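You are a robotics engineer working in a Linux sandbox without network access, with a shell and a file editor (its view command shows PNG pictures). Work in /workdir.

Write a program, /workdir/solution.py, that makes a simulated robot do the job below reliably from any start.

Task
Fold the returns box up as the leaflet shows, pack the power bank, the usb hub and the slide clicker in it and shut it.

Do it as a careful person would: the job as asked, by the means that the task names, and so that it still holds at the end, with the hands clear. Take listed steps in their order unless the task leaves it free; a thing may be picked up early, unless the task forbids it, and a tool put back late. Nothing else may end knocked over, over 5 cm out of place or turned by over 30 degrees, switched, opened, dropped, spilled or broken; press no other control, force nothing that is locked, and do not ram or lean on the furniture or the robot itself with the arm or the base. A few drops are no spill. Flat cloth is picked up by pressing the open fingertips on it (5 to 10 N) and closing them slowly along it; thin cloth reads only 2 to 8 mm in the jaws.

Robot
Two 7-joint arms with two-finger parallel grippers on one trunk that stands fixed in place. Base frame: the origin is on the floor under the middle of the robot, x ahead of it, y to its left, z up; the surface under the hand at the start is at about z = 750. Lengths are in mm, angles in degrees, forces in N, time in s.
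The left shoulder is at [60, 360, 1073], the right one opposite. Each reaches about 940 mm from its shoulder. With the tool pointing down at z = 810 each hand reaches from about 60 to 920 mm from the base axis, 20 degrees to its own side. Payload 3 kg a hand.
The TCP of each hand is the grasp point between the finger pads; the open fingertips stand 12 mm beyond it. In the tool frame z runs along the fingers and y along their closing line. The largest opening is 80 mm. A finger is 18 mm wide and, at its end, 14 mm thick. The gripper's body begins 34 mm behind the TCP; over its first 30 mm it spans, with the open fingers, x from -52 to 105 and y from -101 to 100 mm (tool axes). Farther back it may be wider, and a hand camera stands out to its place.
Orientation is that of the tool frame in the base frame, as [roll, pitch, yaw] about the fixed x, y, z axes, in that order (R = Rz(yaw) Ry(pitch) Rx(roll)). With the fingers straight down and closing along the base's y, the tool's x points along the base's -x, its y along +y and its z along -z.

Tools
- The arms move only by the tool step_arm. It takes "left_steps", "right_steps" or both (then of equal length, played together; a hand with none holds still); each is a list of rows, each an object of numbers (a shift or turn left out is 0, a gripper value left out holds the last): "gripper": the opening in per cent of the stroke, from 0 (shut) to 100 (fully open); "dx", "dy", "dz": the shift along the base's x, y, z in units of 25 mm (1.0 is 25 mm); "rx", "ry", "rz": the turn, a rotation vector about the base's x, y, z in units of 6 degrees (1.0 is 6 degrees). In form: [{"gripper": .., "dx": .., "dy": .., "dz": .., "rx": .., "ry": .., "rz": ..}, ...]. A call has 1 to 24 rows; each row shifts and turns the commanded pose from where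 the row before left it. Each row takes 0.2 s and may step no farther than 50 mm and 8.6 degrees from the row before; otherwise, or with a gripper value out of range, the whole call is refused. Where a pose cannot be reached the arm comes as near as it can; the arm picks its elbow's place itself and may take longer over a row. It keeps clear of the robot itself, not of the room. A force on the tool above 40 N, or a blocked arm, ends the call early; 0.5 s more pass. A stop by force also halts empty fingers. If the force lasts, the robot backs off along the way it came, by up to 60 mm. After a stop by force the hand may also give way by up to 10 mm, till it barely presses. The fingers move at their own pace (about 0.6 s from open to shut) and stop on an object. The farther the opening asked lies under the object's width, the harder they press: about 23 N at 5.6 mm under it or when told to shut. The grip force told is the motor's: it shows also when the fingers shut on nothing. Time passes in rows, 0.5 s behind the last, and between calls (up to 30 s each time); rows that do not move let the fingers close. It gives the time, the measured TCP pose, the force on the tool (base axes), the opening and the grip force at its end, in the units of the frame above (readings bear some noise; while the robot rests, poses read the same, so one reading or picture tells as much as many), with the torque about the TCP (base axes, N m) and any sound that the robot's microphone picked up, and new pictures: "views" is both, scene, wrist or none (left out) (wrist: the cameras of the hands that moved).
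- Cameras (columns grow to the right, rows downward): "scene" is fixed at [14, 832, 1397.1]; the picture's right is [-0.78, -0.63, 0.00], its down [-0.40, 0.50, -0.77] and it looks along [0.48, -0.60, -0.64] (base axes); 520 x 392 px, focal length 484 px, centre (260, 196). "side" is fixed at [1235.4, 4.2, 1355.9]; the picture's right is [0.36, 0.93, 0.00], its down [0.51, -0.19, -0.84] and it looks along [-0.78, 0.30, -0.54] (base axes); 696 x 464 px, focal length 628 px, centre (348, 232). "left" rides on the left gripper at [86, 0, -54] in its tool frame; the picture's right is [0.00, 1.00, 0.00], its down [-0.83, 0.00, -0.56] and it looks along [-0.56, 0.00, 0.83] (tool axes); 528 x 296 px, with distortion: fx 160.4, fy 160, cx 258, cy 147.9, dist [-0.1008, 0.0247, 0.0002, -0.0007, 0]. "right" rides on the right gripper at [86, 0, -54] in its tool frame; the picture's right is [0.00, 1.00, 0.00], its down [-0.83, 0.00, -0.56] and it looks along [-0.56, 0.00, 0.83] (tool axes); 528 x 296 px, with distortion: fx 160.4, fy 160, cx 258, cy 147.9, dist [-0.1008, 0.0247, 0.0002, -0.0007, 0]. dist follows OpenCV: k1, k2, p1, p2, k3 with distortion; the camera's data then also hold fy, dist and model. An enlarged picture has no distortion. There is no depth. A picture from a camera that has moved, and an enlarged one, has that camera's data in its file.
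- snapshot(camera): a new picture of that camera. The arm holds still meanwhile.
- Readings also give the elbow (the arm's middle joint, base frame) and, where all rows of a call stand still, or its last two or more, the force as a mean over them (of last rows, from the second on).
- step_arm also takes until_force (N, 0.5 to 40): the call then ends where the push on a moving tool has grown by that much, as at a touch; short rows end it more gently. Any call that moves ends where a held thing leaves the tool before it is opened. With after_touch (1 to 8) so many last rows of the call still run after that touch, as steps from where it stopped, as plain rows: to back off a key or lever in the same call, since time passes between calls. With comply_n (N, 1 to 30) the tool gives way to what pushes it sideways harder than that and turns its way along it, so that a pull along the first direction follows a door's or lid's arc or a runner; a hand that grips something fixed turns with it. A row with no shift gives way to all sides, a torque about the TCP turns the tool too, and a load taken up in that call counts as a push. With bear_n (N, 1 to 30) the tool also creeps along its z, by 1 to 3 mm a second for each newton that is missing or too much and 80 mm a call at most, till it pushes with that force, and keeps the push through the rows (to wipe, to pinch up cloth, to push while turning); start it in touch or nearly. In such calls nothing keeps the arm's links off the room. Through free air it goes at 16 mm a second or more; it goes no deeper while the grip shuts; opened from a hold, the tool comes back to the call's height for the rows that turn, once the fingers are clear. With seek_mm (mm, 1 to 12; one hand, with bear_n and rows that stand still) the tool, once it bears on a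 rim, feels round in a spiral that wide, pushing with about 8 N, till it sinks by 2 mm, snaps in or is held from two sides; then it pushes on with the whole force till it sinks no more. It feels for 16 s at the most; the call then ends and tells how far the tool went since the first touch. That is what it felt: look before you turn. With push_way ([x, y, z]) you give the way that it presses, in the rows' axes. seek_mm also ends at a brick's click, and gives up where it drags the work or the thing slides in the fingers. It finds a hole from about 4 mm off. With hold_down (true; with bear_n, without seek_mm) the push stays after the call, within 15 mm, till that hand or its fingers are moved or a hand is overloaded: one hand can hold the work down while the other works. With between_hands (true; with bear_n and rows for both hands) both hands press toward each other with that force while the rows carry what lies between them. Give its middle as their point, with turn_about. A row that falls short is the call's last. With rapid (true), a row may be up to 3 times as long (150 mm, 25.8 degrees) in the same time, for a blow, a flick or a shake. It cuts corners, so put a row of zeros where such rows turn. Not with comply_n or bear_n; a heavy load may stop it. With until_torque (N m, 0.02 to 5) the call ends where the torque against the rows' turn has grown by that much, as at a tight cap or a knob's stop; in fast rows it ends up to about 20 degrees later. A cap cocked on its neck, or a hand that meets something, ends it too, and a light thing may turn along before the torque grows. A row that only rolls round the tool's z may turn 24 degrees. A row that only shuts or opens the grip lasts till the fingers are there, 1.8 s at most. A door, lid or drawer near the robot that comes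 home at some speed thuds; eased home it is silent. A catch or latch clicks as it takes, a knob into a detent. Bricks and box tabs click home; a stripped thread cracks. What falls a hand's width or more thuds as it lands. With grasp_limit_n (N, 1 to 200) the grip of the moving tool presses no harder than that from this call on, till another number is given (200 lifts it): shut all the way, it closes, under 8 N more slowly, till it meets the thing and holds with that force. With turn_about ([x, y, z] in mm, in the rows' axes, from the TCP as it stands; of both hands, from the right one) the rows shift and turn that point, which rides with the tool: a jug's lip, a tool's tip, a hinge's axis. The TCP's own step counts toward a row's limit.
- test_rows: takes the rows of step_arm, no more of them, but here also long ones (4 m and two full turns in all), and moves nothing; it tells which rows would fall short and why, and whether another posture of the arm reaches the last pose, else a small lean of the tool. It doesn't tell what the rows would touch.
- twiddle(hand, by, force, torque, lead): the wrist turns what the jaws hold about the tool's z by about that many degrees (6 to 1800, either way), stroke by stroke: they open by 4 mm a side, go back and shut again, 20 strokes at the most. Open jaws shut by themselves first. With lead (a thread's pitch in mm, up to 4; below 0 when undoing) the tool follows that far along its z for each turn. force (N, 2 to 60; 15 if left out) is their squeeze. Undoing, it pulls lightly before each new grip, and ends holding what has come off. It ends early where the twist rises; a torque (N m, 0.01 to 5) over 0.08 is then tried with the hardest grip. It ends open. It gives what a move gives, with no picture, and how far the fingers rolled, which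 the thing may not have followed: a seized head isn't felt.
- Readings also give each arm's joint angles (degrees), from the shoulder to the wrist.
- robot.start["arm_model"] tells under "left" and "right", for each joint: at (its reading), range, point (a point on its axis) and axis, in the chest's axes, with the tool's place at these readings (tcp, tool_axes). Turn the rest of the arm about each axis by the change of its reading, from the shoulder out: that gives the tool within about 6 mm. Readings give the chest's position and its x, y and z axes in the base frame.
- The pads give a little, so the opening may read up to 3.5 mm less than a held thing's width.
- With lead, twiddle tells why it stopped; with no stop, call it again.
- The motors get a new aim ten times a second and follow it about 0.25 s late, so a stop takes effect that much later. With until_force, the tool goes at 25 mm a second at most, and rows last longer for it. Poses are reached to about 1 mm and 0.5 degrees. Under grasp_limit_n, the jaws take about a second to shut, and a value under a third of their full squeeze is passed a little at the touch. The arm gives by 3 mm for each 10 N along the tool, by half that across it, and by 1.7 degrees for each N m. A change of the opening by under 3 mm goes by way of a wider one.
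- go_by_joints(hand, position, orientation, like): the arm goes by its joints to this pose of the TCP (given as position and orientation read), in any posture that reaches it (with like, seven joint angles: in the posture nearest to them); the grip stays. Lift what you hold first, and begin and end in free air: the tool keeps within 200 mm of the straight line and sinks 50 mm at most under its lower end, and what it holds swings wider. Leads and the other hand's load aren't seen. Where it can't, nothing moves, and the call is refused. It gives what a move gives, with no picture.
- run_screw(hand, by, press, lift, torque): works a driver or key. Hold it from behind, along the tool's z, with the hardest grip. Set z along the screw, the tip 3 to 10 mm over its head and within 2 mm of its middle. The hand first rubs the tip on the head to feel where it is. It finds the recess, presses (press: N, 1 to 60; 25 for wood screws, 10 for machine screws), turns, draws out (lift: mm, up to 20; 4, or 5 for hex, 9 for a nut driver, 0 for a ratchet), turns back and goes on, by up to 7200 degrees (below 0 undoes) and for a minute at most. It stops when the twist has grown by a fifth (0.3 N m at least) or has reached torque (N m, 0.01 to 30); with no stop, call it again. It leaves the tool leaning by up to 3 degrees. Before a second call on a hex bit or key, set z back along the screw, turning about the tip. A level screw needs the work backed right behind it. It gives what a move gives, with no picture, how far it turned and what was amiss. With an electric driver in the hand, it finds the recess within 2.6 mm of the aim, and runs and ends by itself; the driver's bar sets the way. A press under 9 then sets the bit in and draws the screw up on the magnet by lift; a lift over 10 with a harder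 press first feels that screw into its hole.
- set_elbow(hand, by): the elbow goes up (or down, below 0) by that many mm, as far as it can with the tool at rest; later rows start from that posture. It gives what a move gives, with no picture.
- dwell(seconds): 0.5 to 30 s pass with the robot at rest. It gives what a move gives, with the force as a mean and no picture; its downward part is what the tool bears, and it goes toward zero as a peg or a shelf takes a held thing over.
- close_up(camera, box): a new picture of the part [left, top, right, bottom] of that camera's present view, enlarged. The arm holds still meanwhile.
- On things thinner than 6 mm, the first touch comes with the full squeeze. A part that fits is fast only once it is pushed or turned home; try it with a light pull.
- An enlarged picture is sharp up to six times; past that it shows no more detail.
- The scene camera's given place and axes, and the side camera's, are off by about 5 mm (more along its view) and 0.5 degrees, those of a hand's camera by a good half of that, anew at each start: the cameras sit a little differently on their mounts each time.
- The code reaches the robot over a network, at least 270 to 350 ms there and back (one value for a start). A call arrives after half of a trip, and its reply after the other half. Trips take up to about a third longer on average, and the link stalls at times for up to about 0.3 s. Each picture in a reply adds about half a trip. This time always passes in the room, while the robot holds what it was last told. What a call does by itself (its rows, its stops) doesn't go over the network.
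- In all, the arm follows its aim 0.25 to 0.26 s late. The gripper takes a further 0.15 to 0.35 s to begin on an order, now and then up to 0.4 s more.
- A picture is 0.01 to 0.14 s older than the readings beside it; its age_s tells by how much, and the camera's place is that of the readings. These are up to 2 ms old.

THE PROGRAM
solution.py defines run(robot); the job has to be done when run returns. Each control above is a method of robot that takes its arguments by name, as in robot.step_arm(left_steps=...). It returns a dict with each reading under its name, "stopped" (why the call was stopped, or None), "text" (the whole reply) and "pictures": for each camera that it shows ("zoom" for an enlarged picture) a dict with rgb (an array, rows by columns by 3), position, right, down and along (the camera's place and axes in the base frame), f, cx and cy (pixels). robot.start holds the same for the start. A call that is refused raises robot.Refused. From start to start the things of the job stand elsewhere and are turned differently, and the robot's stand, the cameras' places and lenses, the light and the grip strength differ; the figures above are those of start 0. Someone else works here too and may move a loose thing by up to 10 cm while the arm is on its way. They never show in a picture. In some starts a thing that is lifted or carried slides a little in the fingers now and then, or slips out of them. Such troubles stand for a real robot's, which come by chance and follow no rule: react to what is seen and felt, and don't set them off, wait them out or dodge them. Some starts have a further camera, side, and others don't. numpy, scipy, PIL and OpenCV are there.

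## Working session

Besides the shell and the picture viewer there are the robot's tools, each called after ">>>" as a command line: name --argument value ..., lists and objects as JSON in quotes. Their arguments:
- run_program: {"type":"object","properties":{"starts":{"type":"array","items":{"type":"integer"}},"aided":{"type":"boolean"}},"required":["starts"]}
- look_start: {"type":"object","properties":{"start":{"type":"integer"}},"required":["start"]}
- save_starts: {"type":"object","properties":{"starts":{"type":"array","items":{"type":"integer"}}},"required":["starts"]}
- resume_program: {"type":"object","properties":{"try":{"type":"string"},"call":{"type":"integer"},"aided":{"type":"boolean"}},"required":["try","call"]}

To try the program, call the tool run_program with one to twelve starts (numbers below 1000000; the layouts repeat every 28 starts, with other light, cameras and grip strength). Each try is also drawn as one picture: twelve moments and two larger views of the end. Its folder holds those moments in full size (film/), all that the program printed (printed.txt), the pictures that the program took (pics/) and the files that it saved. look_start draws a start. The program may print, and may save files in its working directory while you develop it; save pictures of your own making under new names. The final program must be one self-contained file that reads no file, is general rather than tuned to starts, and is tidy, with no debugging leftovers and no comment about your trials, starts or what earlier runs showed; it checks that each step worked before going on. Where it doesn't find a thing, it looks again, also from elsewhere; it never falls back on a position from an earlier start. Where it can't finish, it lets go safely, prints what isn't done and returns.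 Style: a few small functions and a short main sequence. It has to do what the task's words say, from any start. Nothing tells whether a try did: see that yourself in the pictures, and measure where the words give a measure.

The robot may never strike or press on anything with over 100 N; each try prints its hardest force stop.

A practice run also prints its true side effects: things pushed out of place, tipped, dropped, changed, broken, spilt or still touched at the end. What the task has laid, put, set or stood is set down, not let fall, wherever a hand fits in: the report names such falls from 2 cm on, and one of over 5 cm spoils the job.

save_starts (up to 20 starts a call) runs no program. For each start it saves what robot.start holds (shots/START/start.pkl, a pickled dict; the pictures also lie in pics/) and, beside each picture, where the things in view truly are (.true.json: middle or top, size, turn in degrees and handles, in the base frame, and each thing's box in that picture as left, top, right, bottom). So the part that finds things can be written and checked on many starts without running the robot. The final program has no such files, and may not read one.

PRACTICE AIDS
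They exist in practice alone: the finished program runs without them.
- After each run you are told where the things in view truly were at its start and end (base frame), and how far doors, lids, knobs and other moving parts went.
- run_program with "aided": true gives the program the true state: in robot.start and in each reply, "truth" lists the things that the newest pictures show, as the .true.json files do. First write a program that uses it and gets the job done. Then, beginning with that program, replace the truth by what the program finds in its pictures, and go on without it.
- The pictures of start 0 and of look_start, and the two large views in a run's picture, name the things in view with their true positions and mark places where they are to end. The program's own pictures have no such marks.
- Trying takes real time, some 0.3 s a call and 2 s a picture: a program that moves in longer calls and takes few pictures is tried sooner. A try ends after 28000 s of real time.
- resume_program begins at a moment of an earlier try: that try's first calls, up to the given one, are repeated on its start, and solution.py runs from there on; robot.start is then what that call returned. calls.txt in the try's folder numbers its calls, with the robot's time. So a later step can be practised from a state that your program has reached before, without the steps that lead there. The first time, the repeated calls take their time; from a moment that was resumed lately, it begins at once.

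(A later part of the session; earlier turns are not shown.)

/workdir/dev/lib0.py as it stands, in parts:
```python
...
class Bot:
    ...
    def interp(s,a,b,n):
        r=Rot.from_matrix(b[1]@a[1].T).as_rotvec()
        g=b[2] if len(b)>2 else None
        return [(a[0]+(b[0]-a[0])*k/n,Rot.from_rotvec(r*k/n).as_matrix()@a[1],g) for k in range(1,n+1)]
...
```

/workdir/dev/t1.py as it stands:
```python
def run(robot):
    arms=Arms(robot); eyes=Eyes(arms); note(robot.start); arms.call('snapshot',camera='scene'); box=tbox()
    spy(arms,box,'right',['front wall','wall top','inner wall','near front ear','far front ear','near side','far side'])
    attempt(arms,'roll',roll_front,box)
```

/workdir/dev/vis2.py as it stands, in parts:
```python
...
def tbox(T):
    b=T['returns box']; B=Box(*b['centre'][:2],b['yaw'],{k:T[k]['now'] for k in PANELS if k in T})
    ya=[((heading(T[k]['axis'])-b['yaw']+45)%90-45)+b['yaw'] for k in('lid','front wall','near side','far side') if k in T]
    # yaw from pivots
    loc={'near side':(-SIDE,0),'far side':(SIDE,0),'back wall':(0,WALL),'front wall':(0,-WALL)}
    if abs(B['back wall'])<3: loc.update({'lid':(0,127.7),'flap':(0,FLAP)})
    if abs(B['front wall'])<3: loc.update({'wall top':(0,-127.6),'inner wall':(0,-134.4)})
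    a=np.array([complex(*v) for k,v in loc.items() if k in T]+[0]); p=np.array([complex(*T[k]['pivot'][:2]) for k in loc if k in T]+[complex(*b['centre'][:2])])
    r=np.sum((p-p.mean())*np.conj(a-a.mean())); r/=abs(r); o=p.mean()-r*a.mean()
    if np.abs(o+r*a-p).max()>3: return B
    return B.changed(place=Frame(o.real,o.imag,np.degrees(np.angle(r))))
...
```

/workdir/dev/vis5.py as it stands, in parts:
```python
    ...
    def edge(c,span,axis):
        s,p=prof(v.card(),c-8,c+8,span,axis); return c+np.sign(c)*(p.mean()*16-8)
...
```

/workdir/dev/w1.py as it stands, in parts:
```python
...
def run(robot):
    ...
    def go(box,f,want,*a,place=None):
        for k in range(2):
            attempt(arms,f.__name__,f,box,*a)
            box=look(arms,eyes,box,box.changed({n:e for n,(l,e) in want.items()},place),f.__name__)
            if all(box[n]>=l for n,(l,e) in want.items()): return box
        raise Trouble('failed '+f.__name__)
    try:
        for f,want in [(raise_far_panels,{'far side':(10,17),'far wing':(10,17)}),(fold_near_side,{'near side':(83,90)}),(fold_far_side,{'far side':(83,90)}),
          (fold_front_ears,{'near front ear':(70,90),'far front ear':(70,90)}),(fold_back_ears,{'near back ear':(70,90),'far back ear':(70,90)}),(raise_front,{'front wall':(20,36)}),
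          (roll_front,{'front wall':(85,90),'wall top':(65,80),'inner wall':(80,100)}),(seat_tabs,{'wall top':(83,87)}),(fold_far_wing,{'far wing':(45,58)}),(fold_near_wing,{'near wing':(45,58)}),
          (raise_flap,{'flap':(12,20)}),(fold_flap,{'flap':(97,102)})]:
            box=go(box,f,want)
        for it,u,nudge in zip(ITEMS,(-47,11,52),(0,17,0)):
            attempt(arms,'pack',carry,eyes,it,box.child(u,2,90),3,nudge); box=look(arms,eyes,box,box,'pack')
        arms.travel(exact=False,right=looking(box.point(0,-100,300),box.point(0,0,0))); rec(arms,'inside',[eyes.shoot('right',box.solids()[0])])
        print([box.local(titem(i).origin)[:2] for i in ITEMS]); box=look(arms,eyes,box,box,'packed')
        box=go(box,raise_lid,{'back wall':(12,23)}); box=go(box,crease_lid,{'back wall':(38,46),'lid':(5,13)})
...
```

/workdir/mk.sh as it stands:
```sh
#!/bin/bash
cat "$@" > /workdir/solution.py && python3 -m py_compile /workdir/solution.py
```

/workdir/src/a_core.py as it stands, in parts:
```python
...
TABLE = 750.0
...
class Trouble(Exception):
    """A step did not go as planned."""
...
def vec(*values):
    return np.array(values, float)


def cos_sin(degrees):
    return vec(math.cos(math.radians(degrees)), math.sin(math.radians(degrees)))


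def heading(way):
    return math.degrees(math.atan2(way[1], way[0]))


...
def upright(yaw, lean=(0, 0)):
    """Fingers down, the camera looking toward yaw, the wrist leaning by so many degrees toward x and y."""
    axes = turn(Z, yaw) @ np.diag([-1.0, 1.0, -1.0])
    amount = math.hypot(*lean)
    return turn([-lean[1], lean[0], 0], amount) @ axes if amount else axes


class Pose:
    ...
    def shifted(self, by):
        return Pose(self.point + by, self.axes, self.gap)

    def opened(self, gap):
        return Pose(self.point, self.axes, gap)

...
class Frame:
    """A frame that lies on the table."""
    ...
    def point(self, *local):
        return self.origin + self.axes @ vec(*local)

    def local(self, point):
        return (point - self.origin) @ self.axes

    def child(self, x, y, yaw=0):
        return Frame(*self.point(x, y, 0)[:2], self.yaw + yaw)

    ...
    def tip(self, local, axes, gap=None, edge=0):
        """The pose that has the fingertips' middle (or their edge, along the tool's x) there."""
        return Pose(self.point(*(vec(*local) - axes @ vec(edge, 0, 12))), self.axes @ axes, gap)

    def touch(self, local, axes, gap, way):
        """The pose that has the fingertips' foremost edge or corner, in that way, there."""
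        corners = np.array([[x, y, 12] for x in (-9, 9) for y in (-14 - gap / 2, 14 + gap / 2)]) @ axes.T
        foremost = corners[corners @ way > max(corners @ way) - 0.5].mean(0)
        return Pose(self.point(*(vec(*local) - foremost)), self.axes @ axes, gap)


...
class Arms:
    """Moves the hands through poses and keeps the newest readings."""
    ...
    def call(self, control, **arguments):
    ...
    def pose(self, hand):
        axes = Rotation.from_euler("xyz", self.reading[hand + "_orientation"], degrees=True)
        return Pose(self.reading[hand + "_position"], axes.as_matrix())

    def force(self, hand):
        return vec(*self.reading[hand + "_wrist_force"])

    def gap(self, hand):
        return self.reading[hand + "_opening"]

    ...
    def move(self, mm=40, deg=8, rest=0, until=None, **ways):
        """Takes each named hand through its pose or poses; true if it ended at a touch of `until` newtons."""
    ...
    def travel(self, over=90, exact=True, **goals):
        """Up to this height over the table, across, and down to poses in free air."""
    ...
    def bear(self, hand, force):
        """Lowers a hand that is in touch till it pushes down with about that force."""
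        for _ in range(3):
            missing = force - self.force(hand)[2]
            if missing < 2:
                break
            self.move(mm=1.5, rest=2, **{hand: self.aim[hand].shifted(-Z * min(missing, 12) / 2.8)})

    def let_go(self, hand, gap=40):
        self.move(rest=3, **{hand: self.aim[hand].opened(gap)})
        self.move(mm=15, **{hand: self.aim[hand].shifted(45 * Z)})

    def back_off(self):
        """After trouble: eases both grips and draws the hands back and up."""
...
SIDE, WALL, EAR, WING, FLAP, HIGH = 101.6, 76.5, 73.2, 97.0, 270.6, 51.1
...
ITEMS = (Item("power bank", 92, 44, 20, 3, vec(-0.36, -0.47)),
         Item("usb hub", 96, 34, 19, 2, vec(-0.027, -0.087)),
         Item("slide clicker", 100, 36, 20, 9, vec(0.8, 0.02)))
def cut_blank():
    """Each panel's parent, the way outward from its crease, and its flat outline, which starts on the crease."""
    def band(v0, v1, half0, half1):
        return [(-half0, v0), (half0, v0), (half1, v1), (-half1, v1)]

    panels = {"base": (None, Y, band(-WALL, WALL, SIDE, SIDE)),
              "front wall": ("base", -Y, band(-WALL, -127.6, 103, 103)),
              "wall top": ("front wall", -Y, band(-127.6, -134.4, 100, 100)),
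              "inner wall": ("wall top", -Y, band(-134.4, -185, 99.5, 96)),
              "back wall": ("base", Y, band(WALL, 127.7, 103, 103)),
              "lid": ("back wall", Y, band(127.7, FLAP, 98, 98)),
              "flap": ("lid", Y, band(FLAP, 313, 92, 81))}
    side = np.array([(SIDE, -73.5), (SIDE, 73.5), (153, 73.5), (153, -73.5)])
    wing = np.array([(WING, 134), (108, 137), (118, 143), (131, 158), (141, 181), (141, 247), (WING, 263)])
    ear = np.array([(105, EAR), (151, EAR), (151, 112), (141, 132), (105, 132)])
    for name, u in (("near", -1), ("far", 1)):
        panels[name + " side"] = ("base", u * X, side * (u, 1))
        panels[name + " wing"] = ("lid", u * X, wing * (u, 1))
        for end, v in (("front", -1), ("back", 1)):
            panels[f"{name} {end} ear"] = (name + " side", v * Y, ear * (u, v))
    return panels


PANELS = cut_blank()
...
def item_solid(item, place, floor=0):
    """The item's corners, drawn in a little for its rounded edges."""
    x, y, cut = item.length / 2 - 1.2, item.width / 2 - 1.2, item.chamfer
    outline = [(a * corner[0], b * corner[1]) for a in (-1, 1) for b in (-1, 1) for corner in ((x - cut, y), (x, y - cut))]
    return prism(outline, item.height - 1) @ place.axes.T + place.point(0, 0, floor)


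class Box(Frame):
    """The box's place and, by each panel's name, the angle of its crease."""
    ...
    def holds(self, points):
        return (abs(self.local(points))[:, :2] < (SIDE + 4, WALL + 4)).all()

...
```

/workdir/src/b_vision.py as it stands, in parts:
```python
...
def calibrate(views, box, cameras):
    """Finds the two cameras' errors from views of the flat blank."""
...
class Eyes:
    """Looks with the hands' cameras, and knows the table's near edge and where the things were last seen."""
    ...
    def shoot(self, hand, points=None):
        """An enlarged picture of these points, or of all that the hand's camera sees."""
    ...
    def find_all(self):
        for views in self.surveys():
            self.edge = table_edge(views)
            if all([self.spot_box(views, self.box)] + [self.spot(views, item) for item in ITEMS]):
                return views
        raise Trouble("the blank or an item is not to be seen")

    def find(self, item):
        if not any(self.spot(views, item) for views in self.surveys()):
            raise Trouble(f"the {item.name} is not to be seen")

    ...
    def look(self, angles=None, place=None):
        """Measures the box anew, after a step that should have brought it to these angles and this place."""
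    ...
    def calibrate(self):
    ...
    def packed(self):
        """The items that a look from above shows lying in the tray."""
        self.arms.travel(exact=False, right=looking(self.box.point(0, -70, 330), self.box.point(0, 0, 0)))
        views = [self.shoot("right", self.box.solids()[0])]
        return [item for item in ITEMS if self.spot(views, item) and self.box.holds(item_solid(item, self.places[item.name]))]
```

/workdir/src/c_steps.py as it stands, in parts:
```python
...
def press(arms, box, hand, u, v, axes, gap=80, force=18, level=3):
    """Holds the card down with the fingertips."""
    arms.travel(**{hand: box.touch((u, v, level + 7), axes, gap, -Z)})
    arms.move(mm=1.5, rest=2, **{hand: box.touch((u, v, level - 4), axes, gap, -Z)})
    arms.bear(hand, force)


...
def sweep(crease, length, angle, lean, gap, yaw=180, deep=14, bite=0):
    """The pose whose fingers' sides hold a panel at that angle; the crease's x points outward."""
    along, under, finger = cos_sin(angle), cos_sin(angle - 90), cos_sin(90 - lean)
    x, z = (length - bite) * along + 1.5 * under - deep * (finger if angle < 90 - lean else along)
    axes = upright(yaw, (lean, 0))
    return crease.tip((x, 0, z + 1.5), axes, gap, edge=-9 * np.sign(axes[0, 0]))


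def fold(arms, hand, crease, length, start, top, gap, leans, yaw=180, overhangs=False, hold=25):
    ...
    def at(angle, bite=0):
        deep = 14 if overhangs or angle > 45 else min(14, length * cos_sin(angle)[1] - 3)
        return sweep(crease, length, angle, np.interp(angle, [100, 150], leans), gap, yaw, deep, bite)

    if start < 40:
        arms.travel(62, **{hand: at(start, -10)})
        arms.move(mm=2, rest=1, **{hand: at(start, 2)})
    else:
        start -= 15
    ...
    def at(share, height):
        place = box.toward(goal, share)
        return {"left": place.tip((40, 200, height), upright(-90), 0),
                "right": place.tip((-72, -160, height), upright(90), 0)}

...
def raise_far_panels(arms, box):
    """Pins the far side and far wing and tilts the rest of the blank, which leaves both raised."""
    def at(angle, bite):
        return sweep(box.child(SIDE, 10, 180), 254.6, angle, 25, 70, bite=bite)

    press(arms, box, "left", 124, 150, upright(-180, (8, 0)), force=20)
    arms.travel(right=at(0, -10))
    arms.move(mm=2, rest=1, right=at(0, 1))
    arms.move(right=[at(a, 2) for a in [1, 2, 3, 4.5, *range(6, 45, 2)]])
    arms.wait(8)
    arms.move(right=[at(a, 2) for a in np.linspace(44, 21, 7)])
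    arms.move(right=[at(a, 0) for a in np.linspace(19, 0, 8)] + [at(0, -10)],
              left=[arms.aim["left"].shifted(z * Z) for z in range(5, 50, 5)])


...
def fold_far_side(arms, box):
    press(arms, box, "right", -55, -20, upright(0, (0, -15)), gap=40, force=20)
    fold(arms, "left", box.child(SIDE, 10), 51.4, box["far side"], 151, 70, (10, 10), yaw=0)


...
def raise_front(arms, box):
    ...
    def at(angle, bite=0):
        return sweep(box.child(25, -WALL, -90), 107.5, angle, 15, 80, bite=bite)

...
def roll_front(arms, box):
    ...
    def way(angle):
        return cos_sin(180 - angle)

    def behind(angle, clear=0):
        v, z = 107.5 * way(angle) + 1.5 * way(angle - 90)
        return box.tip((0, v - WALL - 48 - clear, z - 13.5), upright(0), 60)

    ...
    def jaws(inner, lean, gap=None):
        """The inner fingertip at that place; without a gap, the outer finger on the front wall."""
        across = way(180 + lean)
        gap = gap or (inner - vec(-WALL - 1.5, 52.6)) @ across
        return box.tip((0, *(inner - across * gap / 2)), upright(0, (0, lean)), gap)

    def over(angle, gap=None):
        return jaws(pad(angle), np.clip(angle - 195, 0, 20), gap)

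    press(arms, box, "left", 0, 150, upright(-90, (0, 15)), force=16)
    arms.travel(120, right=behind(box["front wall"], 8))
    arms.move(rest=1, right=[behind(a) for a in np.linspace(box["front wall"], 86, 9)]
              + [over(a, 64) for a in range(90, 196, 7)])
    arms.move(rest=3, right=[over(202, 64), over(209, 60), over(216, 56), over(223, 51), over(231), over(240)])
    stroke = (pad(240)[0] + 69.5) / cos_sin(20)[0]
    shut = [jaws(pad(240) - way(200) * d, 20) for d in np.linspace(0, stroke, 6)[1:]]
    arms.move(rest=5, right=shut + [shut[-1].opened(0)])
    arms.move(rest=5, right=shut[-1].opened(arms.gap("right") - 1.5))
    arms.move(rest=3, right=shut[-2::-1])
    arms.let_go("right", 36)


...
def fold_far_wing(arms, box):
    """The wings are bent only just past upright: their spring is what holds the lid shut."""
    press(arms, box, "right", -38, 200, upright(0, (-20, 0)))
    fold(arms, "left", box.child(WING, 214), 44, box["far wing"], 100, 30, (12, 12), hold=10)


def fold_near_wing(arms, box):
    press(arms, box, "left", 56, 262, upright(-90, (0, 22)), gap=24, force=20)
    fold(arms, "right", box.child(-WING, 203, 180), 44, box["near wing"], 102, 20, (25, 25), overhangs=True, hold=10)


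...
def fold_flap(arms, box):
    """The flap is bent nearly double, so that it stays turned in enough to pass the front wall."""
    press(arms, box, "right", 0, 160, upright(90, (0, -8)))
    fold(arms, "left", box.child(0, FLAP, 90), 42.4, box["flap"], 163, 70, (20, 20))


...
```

```bash
cd /workdir; python3 - <<'E'
s=open('src/c_steps.py').read()
s=s.replace('''        deep = 14 if overhangs or angle > 45 else min(14, length * cos_sin(angle)[1] - 3)
        return sweep(crease, length, angle, np.interp(angle, [100, 150], leans), gap, yaw, deep, bite)

    if start < 40:
        arms.travel(62, **{hand: at(start, -10)})
        arms.move(mm=2, rest=1, **{hand: at(start, 2)})
''','''        lean = np.interp(angle, [100, 150], leans)
        room = length * cos_sin(angle)[1] - 2.5 - 18 * cos_sin(lean)[1]
        return sweep(crease, length, angle, lean, gap, yaw, 14 if overhangs or angle > 45 else min(14, room), bite)

    if start < 40:
        arms.travel(62, **{hand: at(start, -10).shifted(6 * Z)})
        arms.move(mm=2, rest=1, **{hand: [at(start, -10), at(start, 2)]})
''')
s=s.replace('box["far side"], 151, 70, (10, 10)','box["far side"], 151, 70, (8, 10)').replace("100, 30, (12, 12), hold=10","100, 30, (8, 8), hold=10").replace("163, 70, (20, 20)","163, 70, (10, 20)")
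s=s.replace("107.5, angle, 15, 80, bite=bite)","107.5, angle, 20, 80, deep=17, bite=bite)")
s=s.replace('''    press(arms, box, "left", 0, 150, upright(-90, (0, 15)), force=16)
    arms.travel(120, right=behind(box["front wall"], 8))
    arms.move(rest=1, right=[behind(a) for a in np.linspace(box["front wall"], 86, 9)]
              + [over(a, 64) for a in range(90, 196, 7)])
    arms.move(rest=3, right=[over(202, 64), over(209, 60), over(216, 56), over(223, 51), over(231), over(240)])
''','''    def astride(angle, lean, gap):
        """The outer fingertip behind the top of the front wall when that stands at this angle."""
        outer = vec(-WALL - 2, -8) + HIGH * way(angle) - (0, 5 * cos_sin(angle)[1])
        return jaws(outer + gap * way(180 + lean), lean, gap)

    start = box["front wall"]
    press(arms, box, "left", 0, 150, upright(-90, (0, 15)), force=16)
    if box["wall top"] + box["inner wall"] < 60:
        arms.travel(120, right=behind(start, 8))
        arms.move(rest=1, right=[behind(a) for a in np.linspace(start, 86, 9)] + [over(a, 64) for a in range(90, 196, 7)])
        arms.move(rest=3, right=[over(202, 64), over(209, 60), over(216, 56), over(223, 51), over(231), over(240)])
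    else:
        arms.travel(120, right=astride(start - 12, 0, 80))
        arms.move(mm=4, deg=4, rest=3, right=[astride(start, 0, 80), astride(89, 0, 80), astride(89, -24, 80), astride(89, -24, 52)])
        arms.move(mm=4, deg=4, rest=3, right=[over(a) for a in range(205, 241, 7)])
''')
open('src/c_steps.py','w').write(s)
E
cat > src/d_main.py <<'E'


# ---------------------------------------------------------------- the items

SHOULDER = vec(60, -360, TABLE)


def within_reach(eyes, place):
    """Whether an upright hand gets there, and keeps clear of the leaflet."""
    x, y, _ = place.origin
    return np.linalg.norm(place.origin - SHOULDER) < 770 and (x < eyes.edge + 345 or y < -110)


def draw_in(arms, place):
    """Drags an item toward the robot under the fingertips of a leaning hand."""
    track = Frame(*place.origin[:2], heading(SHOULDER - place.origin))
    track = Frame(*place.point(25 * place.axes[:, 0] @ track.axes[:, 0], 0, 0)[:2], track.yaw)
    length = max(70, np.linalg.norm(place.origin - SHOULDER) - 730)
    arms.travel(60, right=track.touch((0, 0, 30), upright(0, (33, 0)), 0, -Z))
    if arms.move(mm=1, until=4, right=arms.aim["right"].shifted(-17 * Z)):
        arms.bear("right", 7)
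        arms.move(mm=2, right=arms.aim["right"].shifted(length * track.axes[:, 0]))
    arms.move(mm=10, right=arms.aim["right"].shifted(40 * Z))


def hover(arms, eyes, item):
    """Brings the right hand over the item, wherever it has got to, and returns its place."""
    for _ in range(8):
        place = eyes.places[item.name]
        if not within_reach(eyes, place):
            draw_in(arms, place)
            eyes.find(item)
            continue
        arms.travel(right=place.tip((0, 0, 46), upright(0), 76))
        seen, match = fit_item([eyes.shoot("right", item_solid(item, place))], item, place)
        eyes.places[item.name] = seen
        if match < 0.4:
            eyes.find(item)
        elif np.linalg.norm(seen.origin - place.origin) < 10 and abs(seen.yaw - place.yaw) < 12:
            return seen
    raise Trouble(f"the hand does not get over the {item.name}")


def carry(arms, eyes, item, goal, over, floor=0, nudge=0):
    """Picks the item up and sets it down at the goal, then nudges it to the goal's left."""
    place = hover(arms, eyes, item)
    arms.move(rest=2, right=place.tip((0, 0, 32), upright(0), item.width + 22))
    if arms.move(mm=5, until=10, right=place.tip((0, 0, 7), upright(0))):
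        raise Trouble(f"the fingers met something beside the {item.name}")
    arms.move(rest=4, right=arms.aim["right"].opened(0))
    width = arms.gap("right")
    if not 12 < width < item.width + 5:
        raise Trouble(f"the {item.name} is not in the fingers")
    arms.travel(over, right=goal.tip((0, 0, floor + 32), upright(0)))
    landed = arms.move(mm=4, rest=1, until=12, right=goal.tip((0, 0, floor + 6.5), upright(0)))
    if nudge and not landed:
        down, aside = arms.aim["right"], nudge * goal.axes[:, 1]
        arms.move(mm=3, rest=1, right=[down.shifted(by) for by in (1.5 * Z, 1.5 * Z + aside, aside)])
    if abs(arms.gap("right") - width) > 6:
        raise Trouble(f"the {item.name} has left the fingers")
    arms.let_go("right", width + 6)
    eyes.places[item.name] = goal


def free_spot(eyes, item):
    """A place at the table's right end with room for the item and the fingers."""
    others = np.array([place.point(x, 0, 0) for name, place in eyes.places.items() if name != item.name for x in (-35, 0, 35)])
    for x in np.arange(max(eyes.edge + 60, 380), 810, 10):
        spot = Frame(x, -330, 90)
        if (abs(spot.local(others)[:, :2]) > (90, 84)).any(1).all():
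            return spot
    raise Trouble(f"there is no room to put the {item.name} aside")


# ---------------------------------------------------------------- the job

# Each step, and for each crease that it moves, the least angle that will do and the usual one.
TRAY = ((raise_far_panels, {"far side": (9, 17), "far wing": (9, 17)}),
        (fold_near_side, {"near side": (82, 90), "near front ear": (-90, -25), "near back ear": (-90, -25)}),
        (fold_far_side, {"far side": (82, 90), "far front ear": (-90, -25), "far back ear": (-90, -25)}),
        (fold_front_ears, {"near front ear": (60, 90), "far front ear": (60, 90)}),
        (fold_back_ears, {"near back ear": (60, 90), "far back ear": (60, 90)}),
        (raise_front, {"front wall": (18, 35)}),
        (roll_front, {"front wall": (80, 90), "wall top": (55, 80), "inner wall": (70, 100)}))
LID = ((fold_far_wing, {"far wing": (45, 58)}),
       (fold_near_wing, {"near wing": (45, 58)}),
       (raise_flap, {"flap": (12, 20)}),
       (fold_flap, {"flap": (96, 102)}))
RAISE = ((raise_lid, {"back wall": (12, 23), "lid": (-20, 2)}),
         (crease_lid, {"back wall": (36, 46), "lid": (0, 13)}))
SHUT = ((tuck_lid, {"back wall": (75, 88), "lid": (60, 75), "near wing": (75, 88), "far wing": (75, 88)}),
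        (press_lid, {"lid": (84, 90)}))


def attempt(step, arms, *arguments):
    """Takes a step, and backs off if it goes wrong; true if it ran to its end."""
    try:
        step(arms, *arguments)
        return True
    except Trouble as trouble:
        print(f"{step.__name__}: {trouble}")
        arms.back_off()
        return False


def handle(arms, eyes, item, *how):
    for _ in range(5):
        if attempt(carry, arms, eyes, item, *how):
            return
        eyes.find(item)
        if eyes.box["wall top"] > 45 and eyes.box.holds(item_solid(item, eyes.places[item.name])):
            return
    raise Trouble(f"the {item.name} could not be moved")


def clear_table(arms, eyes):
    for item in sorted(ITEMS, key=lambda item: eyes.places[item.name].origin[0]):
        if eyes.places[item.name].origin[1] > -300:
            handle(arms, eyes, item, free_spot(eyes, item), 38)
    eyes.look()


def slide(arms, eyes, goal, slack):
    """Slides the box, flat or folded, to within so many mm of the goal."""
    for _ in range(6):
        along, across, _ = abs(goal.local(eyes.box.origin))
        if along < slack and across < 25 and abs(eyes.box.yaw - goal.yaw) < slack / 3:
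            return
        attempt(slide_tray if eyes.box["wall top"] > 45 else slide_blank, arms, eyes.box, goal)
        eyes.look(place=goal)
    raise Trouble("the box could not be slid into place")


def to_edge(arms, eyes, slack):
    """Brings the box to where its near side and near wing overhang the table's edge."""
    slide(arms, eyes, Frame(eyes.edge + np.interp(eyes.edge, [400, 480], [110, 90]), np.interp(eyes.edge, [300, 480], [20, 60]), 0), slack)


def work(arms, eyes, steps):
    """Takes each step, and again if its creases are not seen to stand as they should."""
    for step, creases in steps:
        for _ in range(3):
            corners = eyes.box.point(-141, -45, 0), eyes.box.point(-141, 220, 0)
            if step in (fold_near_side, fold_near_wing) and corners[step is fold_near_wing][0] > eyes.edge - 10:
                to_edge(arms, eyes, 7)
            attempt(step, arms, eyes.box)
            eyes.look({panel: usual for panel, (_, usual) in creases.items()})
            if all(eyes.box[panel] >= least for panel, (least, _) in creases.items()):
                break
        else:
            raise Trouble(f"{step.__name__.replace('_', ' ')} did not work")


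def prepare(arms, eyes):
    eyes.find_all()
    clear_table(arms, eyes)
    to_edge(arms, eyes, 20)
    eyes.calibrate()
    to_edge(arms, eyes, 7)


def fold_up(arms, eyes):
    work(arms, eyes, TRAY)
    for _ in range(3):
        attempt(seat_tabs, arms, eyes.box)
        eyes.look({"wall top": 87, "inner wall": 93})
        if arms.clicks >= 2:
            return work(arms, eyes, LID)
    raise Trouble("the front wall's tabs did not click home")


def pack(arms, eyes):
    inside = []
    for _ in range(3):
        for item, u, nudge in zip(ITEMS, (-47, 11, 52), (0, 17, 0)):
            if item not in inside:
                handle(arms, eyes, item, eyes.box.child(u, 2, 90), 68, 3, nudge)
                eyes.look()
        inside = eyes.packed()
        if len(inside) == len(ITEMS):
            return
    raise Trouble("not all three items lie in the box")


def shut(arms, eyes):
    work(arms, eyes, RAISE)
    slide(arms, eyes, Frame(max(eyes.edge + 110, 420), 0, -90), 25)
    work(arms, eyes, SHUT)


def run(robot):
    arms = Arms(robot)
    eyes = Eyes(arms)
    stages = [(prepare, "laid out"), (fold_up, "folded up"), (pack, "packed"), (shut, "shut")]
    for k, (stage, _) in enumerate(stages):
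        if not attempt(stage, arms, eyes):
            print("Not done: the box is not " + ", not ".join(state for _, state in stages[k:]) + ".")
            return
    print("The box is folded up, packed and shut.")
E
cat > dev/w2.py <<'E'

# ---- dev wrapper: logs truth beside the estimates
import pickle
np.set_printoptions(precision=1, suppress=True, linewidth=200)
T={}; LOG=[]; N=[0]; TAG=['start']; PICS=[]
def note(r):
    for t in r.get('truth') or []: T[t['name'].replace('returns box ','').replace('left ','near ').replace('right ','far ').replace('lid w','w').replace('lid f','f')]=t
_call=Arms.call
def _c(self,control,**a):
    r=_call(self,control,**a); note(r); N[0]+=1
    if control=='close_up': PICS.append((a['camera'],r['pictures']['zoom']))
    return r
Arms.call=_c
def tbox():
    b=T['returns box']; return Box(*b['centre'][:2],b['yaw'],{k:T[k]['now'] for k in PANELS if k in T})
def rec(eyes,tag):
    LOG.append(dict(tag=tag,n=N[0],views=list(PICS),T=dict(T),est=(eyes.box.origin,eyes.box.yaw,eyes.box.angles),cams={h:(c.error,c.white) for h,c in eyes.cameras.items()})); PICS.clear()
    pickle.dump(LOG,open('log.pkl','wb'))
_look=Eyes.look
def _l(self,angles=None,place=None):
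    old=self.box
    try: _look(self,angles,place)
    finally: rec(self,TAG[0])
    b=self.box; t=tbox() if 'returns box' in T else b
    print(TAG[0],N[0],round(self.arms.reading['clock']),b.origin[:2],round(b.yaw,1),'err',(b.origin-t.origin)[:2],' '.join(f"{''.join(w[0] for w in k.split()) if ' ' in k else k}:{b[k]:.0f}/{t[k]:.0f}" for k in PANELS if k in (angles or {}) or abs(b[k]-old[k])>6 or abs(b[k]-t[k])>12),'clk',self.arms.clicks)
Eyes.look=_l
def wrap(cls,name):
    f=getattr(cls,name)
    def g(self,*a):
        try: r=f(self,*a)
        finally: rec(self,name)
        print(name,N[0],self.edge,{k[:5]:np.r_[p.origin[:2],p.yaw].round().tolist() for k,p in self.places.items()},len(r) if name=='packed' else ''); return r
    setattr(cls,name,g)
for n in('find','find_all','packed'): wrap(Eyes,n)
_fi=fit_item
def fit_item(v,item,place,floor=0):
    p,m=_fi(v,item,place,floor); print(' hover',item.name,N[0],round(m,2),(p.origin-place.origin)[:2],(p.origin-T[item.name]['centre'])[:2] if item.name in T else ''); return p,m
_attempt=attempt
SPY={}
def attempt(step,arms,*a):
    TAG[0]=step.__name__; old=arms.move
    if step.__name__ in SPY:
        hand,keys=SPY[step.__name__]; box=a[0]
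        def mv(*aa,**k):
            r=old(*aa,**k)
            if hand in k:
                if T: arms.call('snapshot',camera='scene')
                p=arms.pose(hand); b=tbox() if T else box
                print('  ',N[0],'tip',box.local(p.point+12*p.axes[:,2])[1:],'gap',arms.gap(hand),arms.reading[hand+'_grasp_force'],'F',(arms.force(hand)@box.axes)[1:],[round(b[k]) for k in keys],box.local(b.origin)[:2],arms.clicks)
            return r
        arms.move=mv
    try: return _attempt(step,arms,*a)
    finally: arms.move=old
E
cat > dev/o1.py <<'E'
SPY['roll_front']=('right',['front wall','wall top','inner wall'])
E
./mk.sh src/a_core.py src/b_vision.py src/c_steps.py src/d_main.py dev/w2.py dev/o1.py
```

```text
(no output)
```

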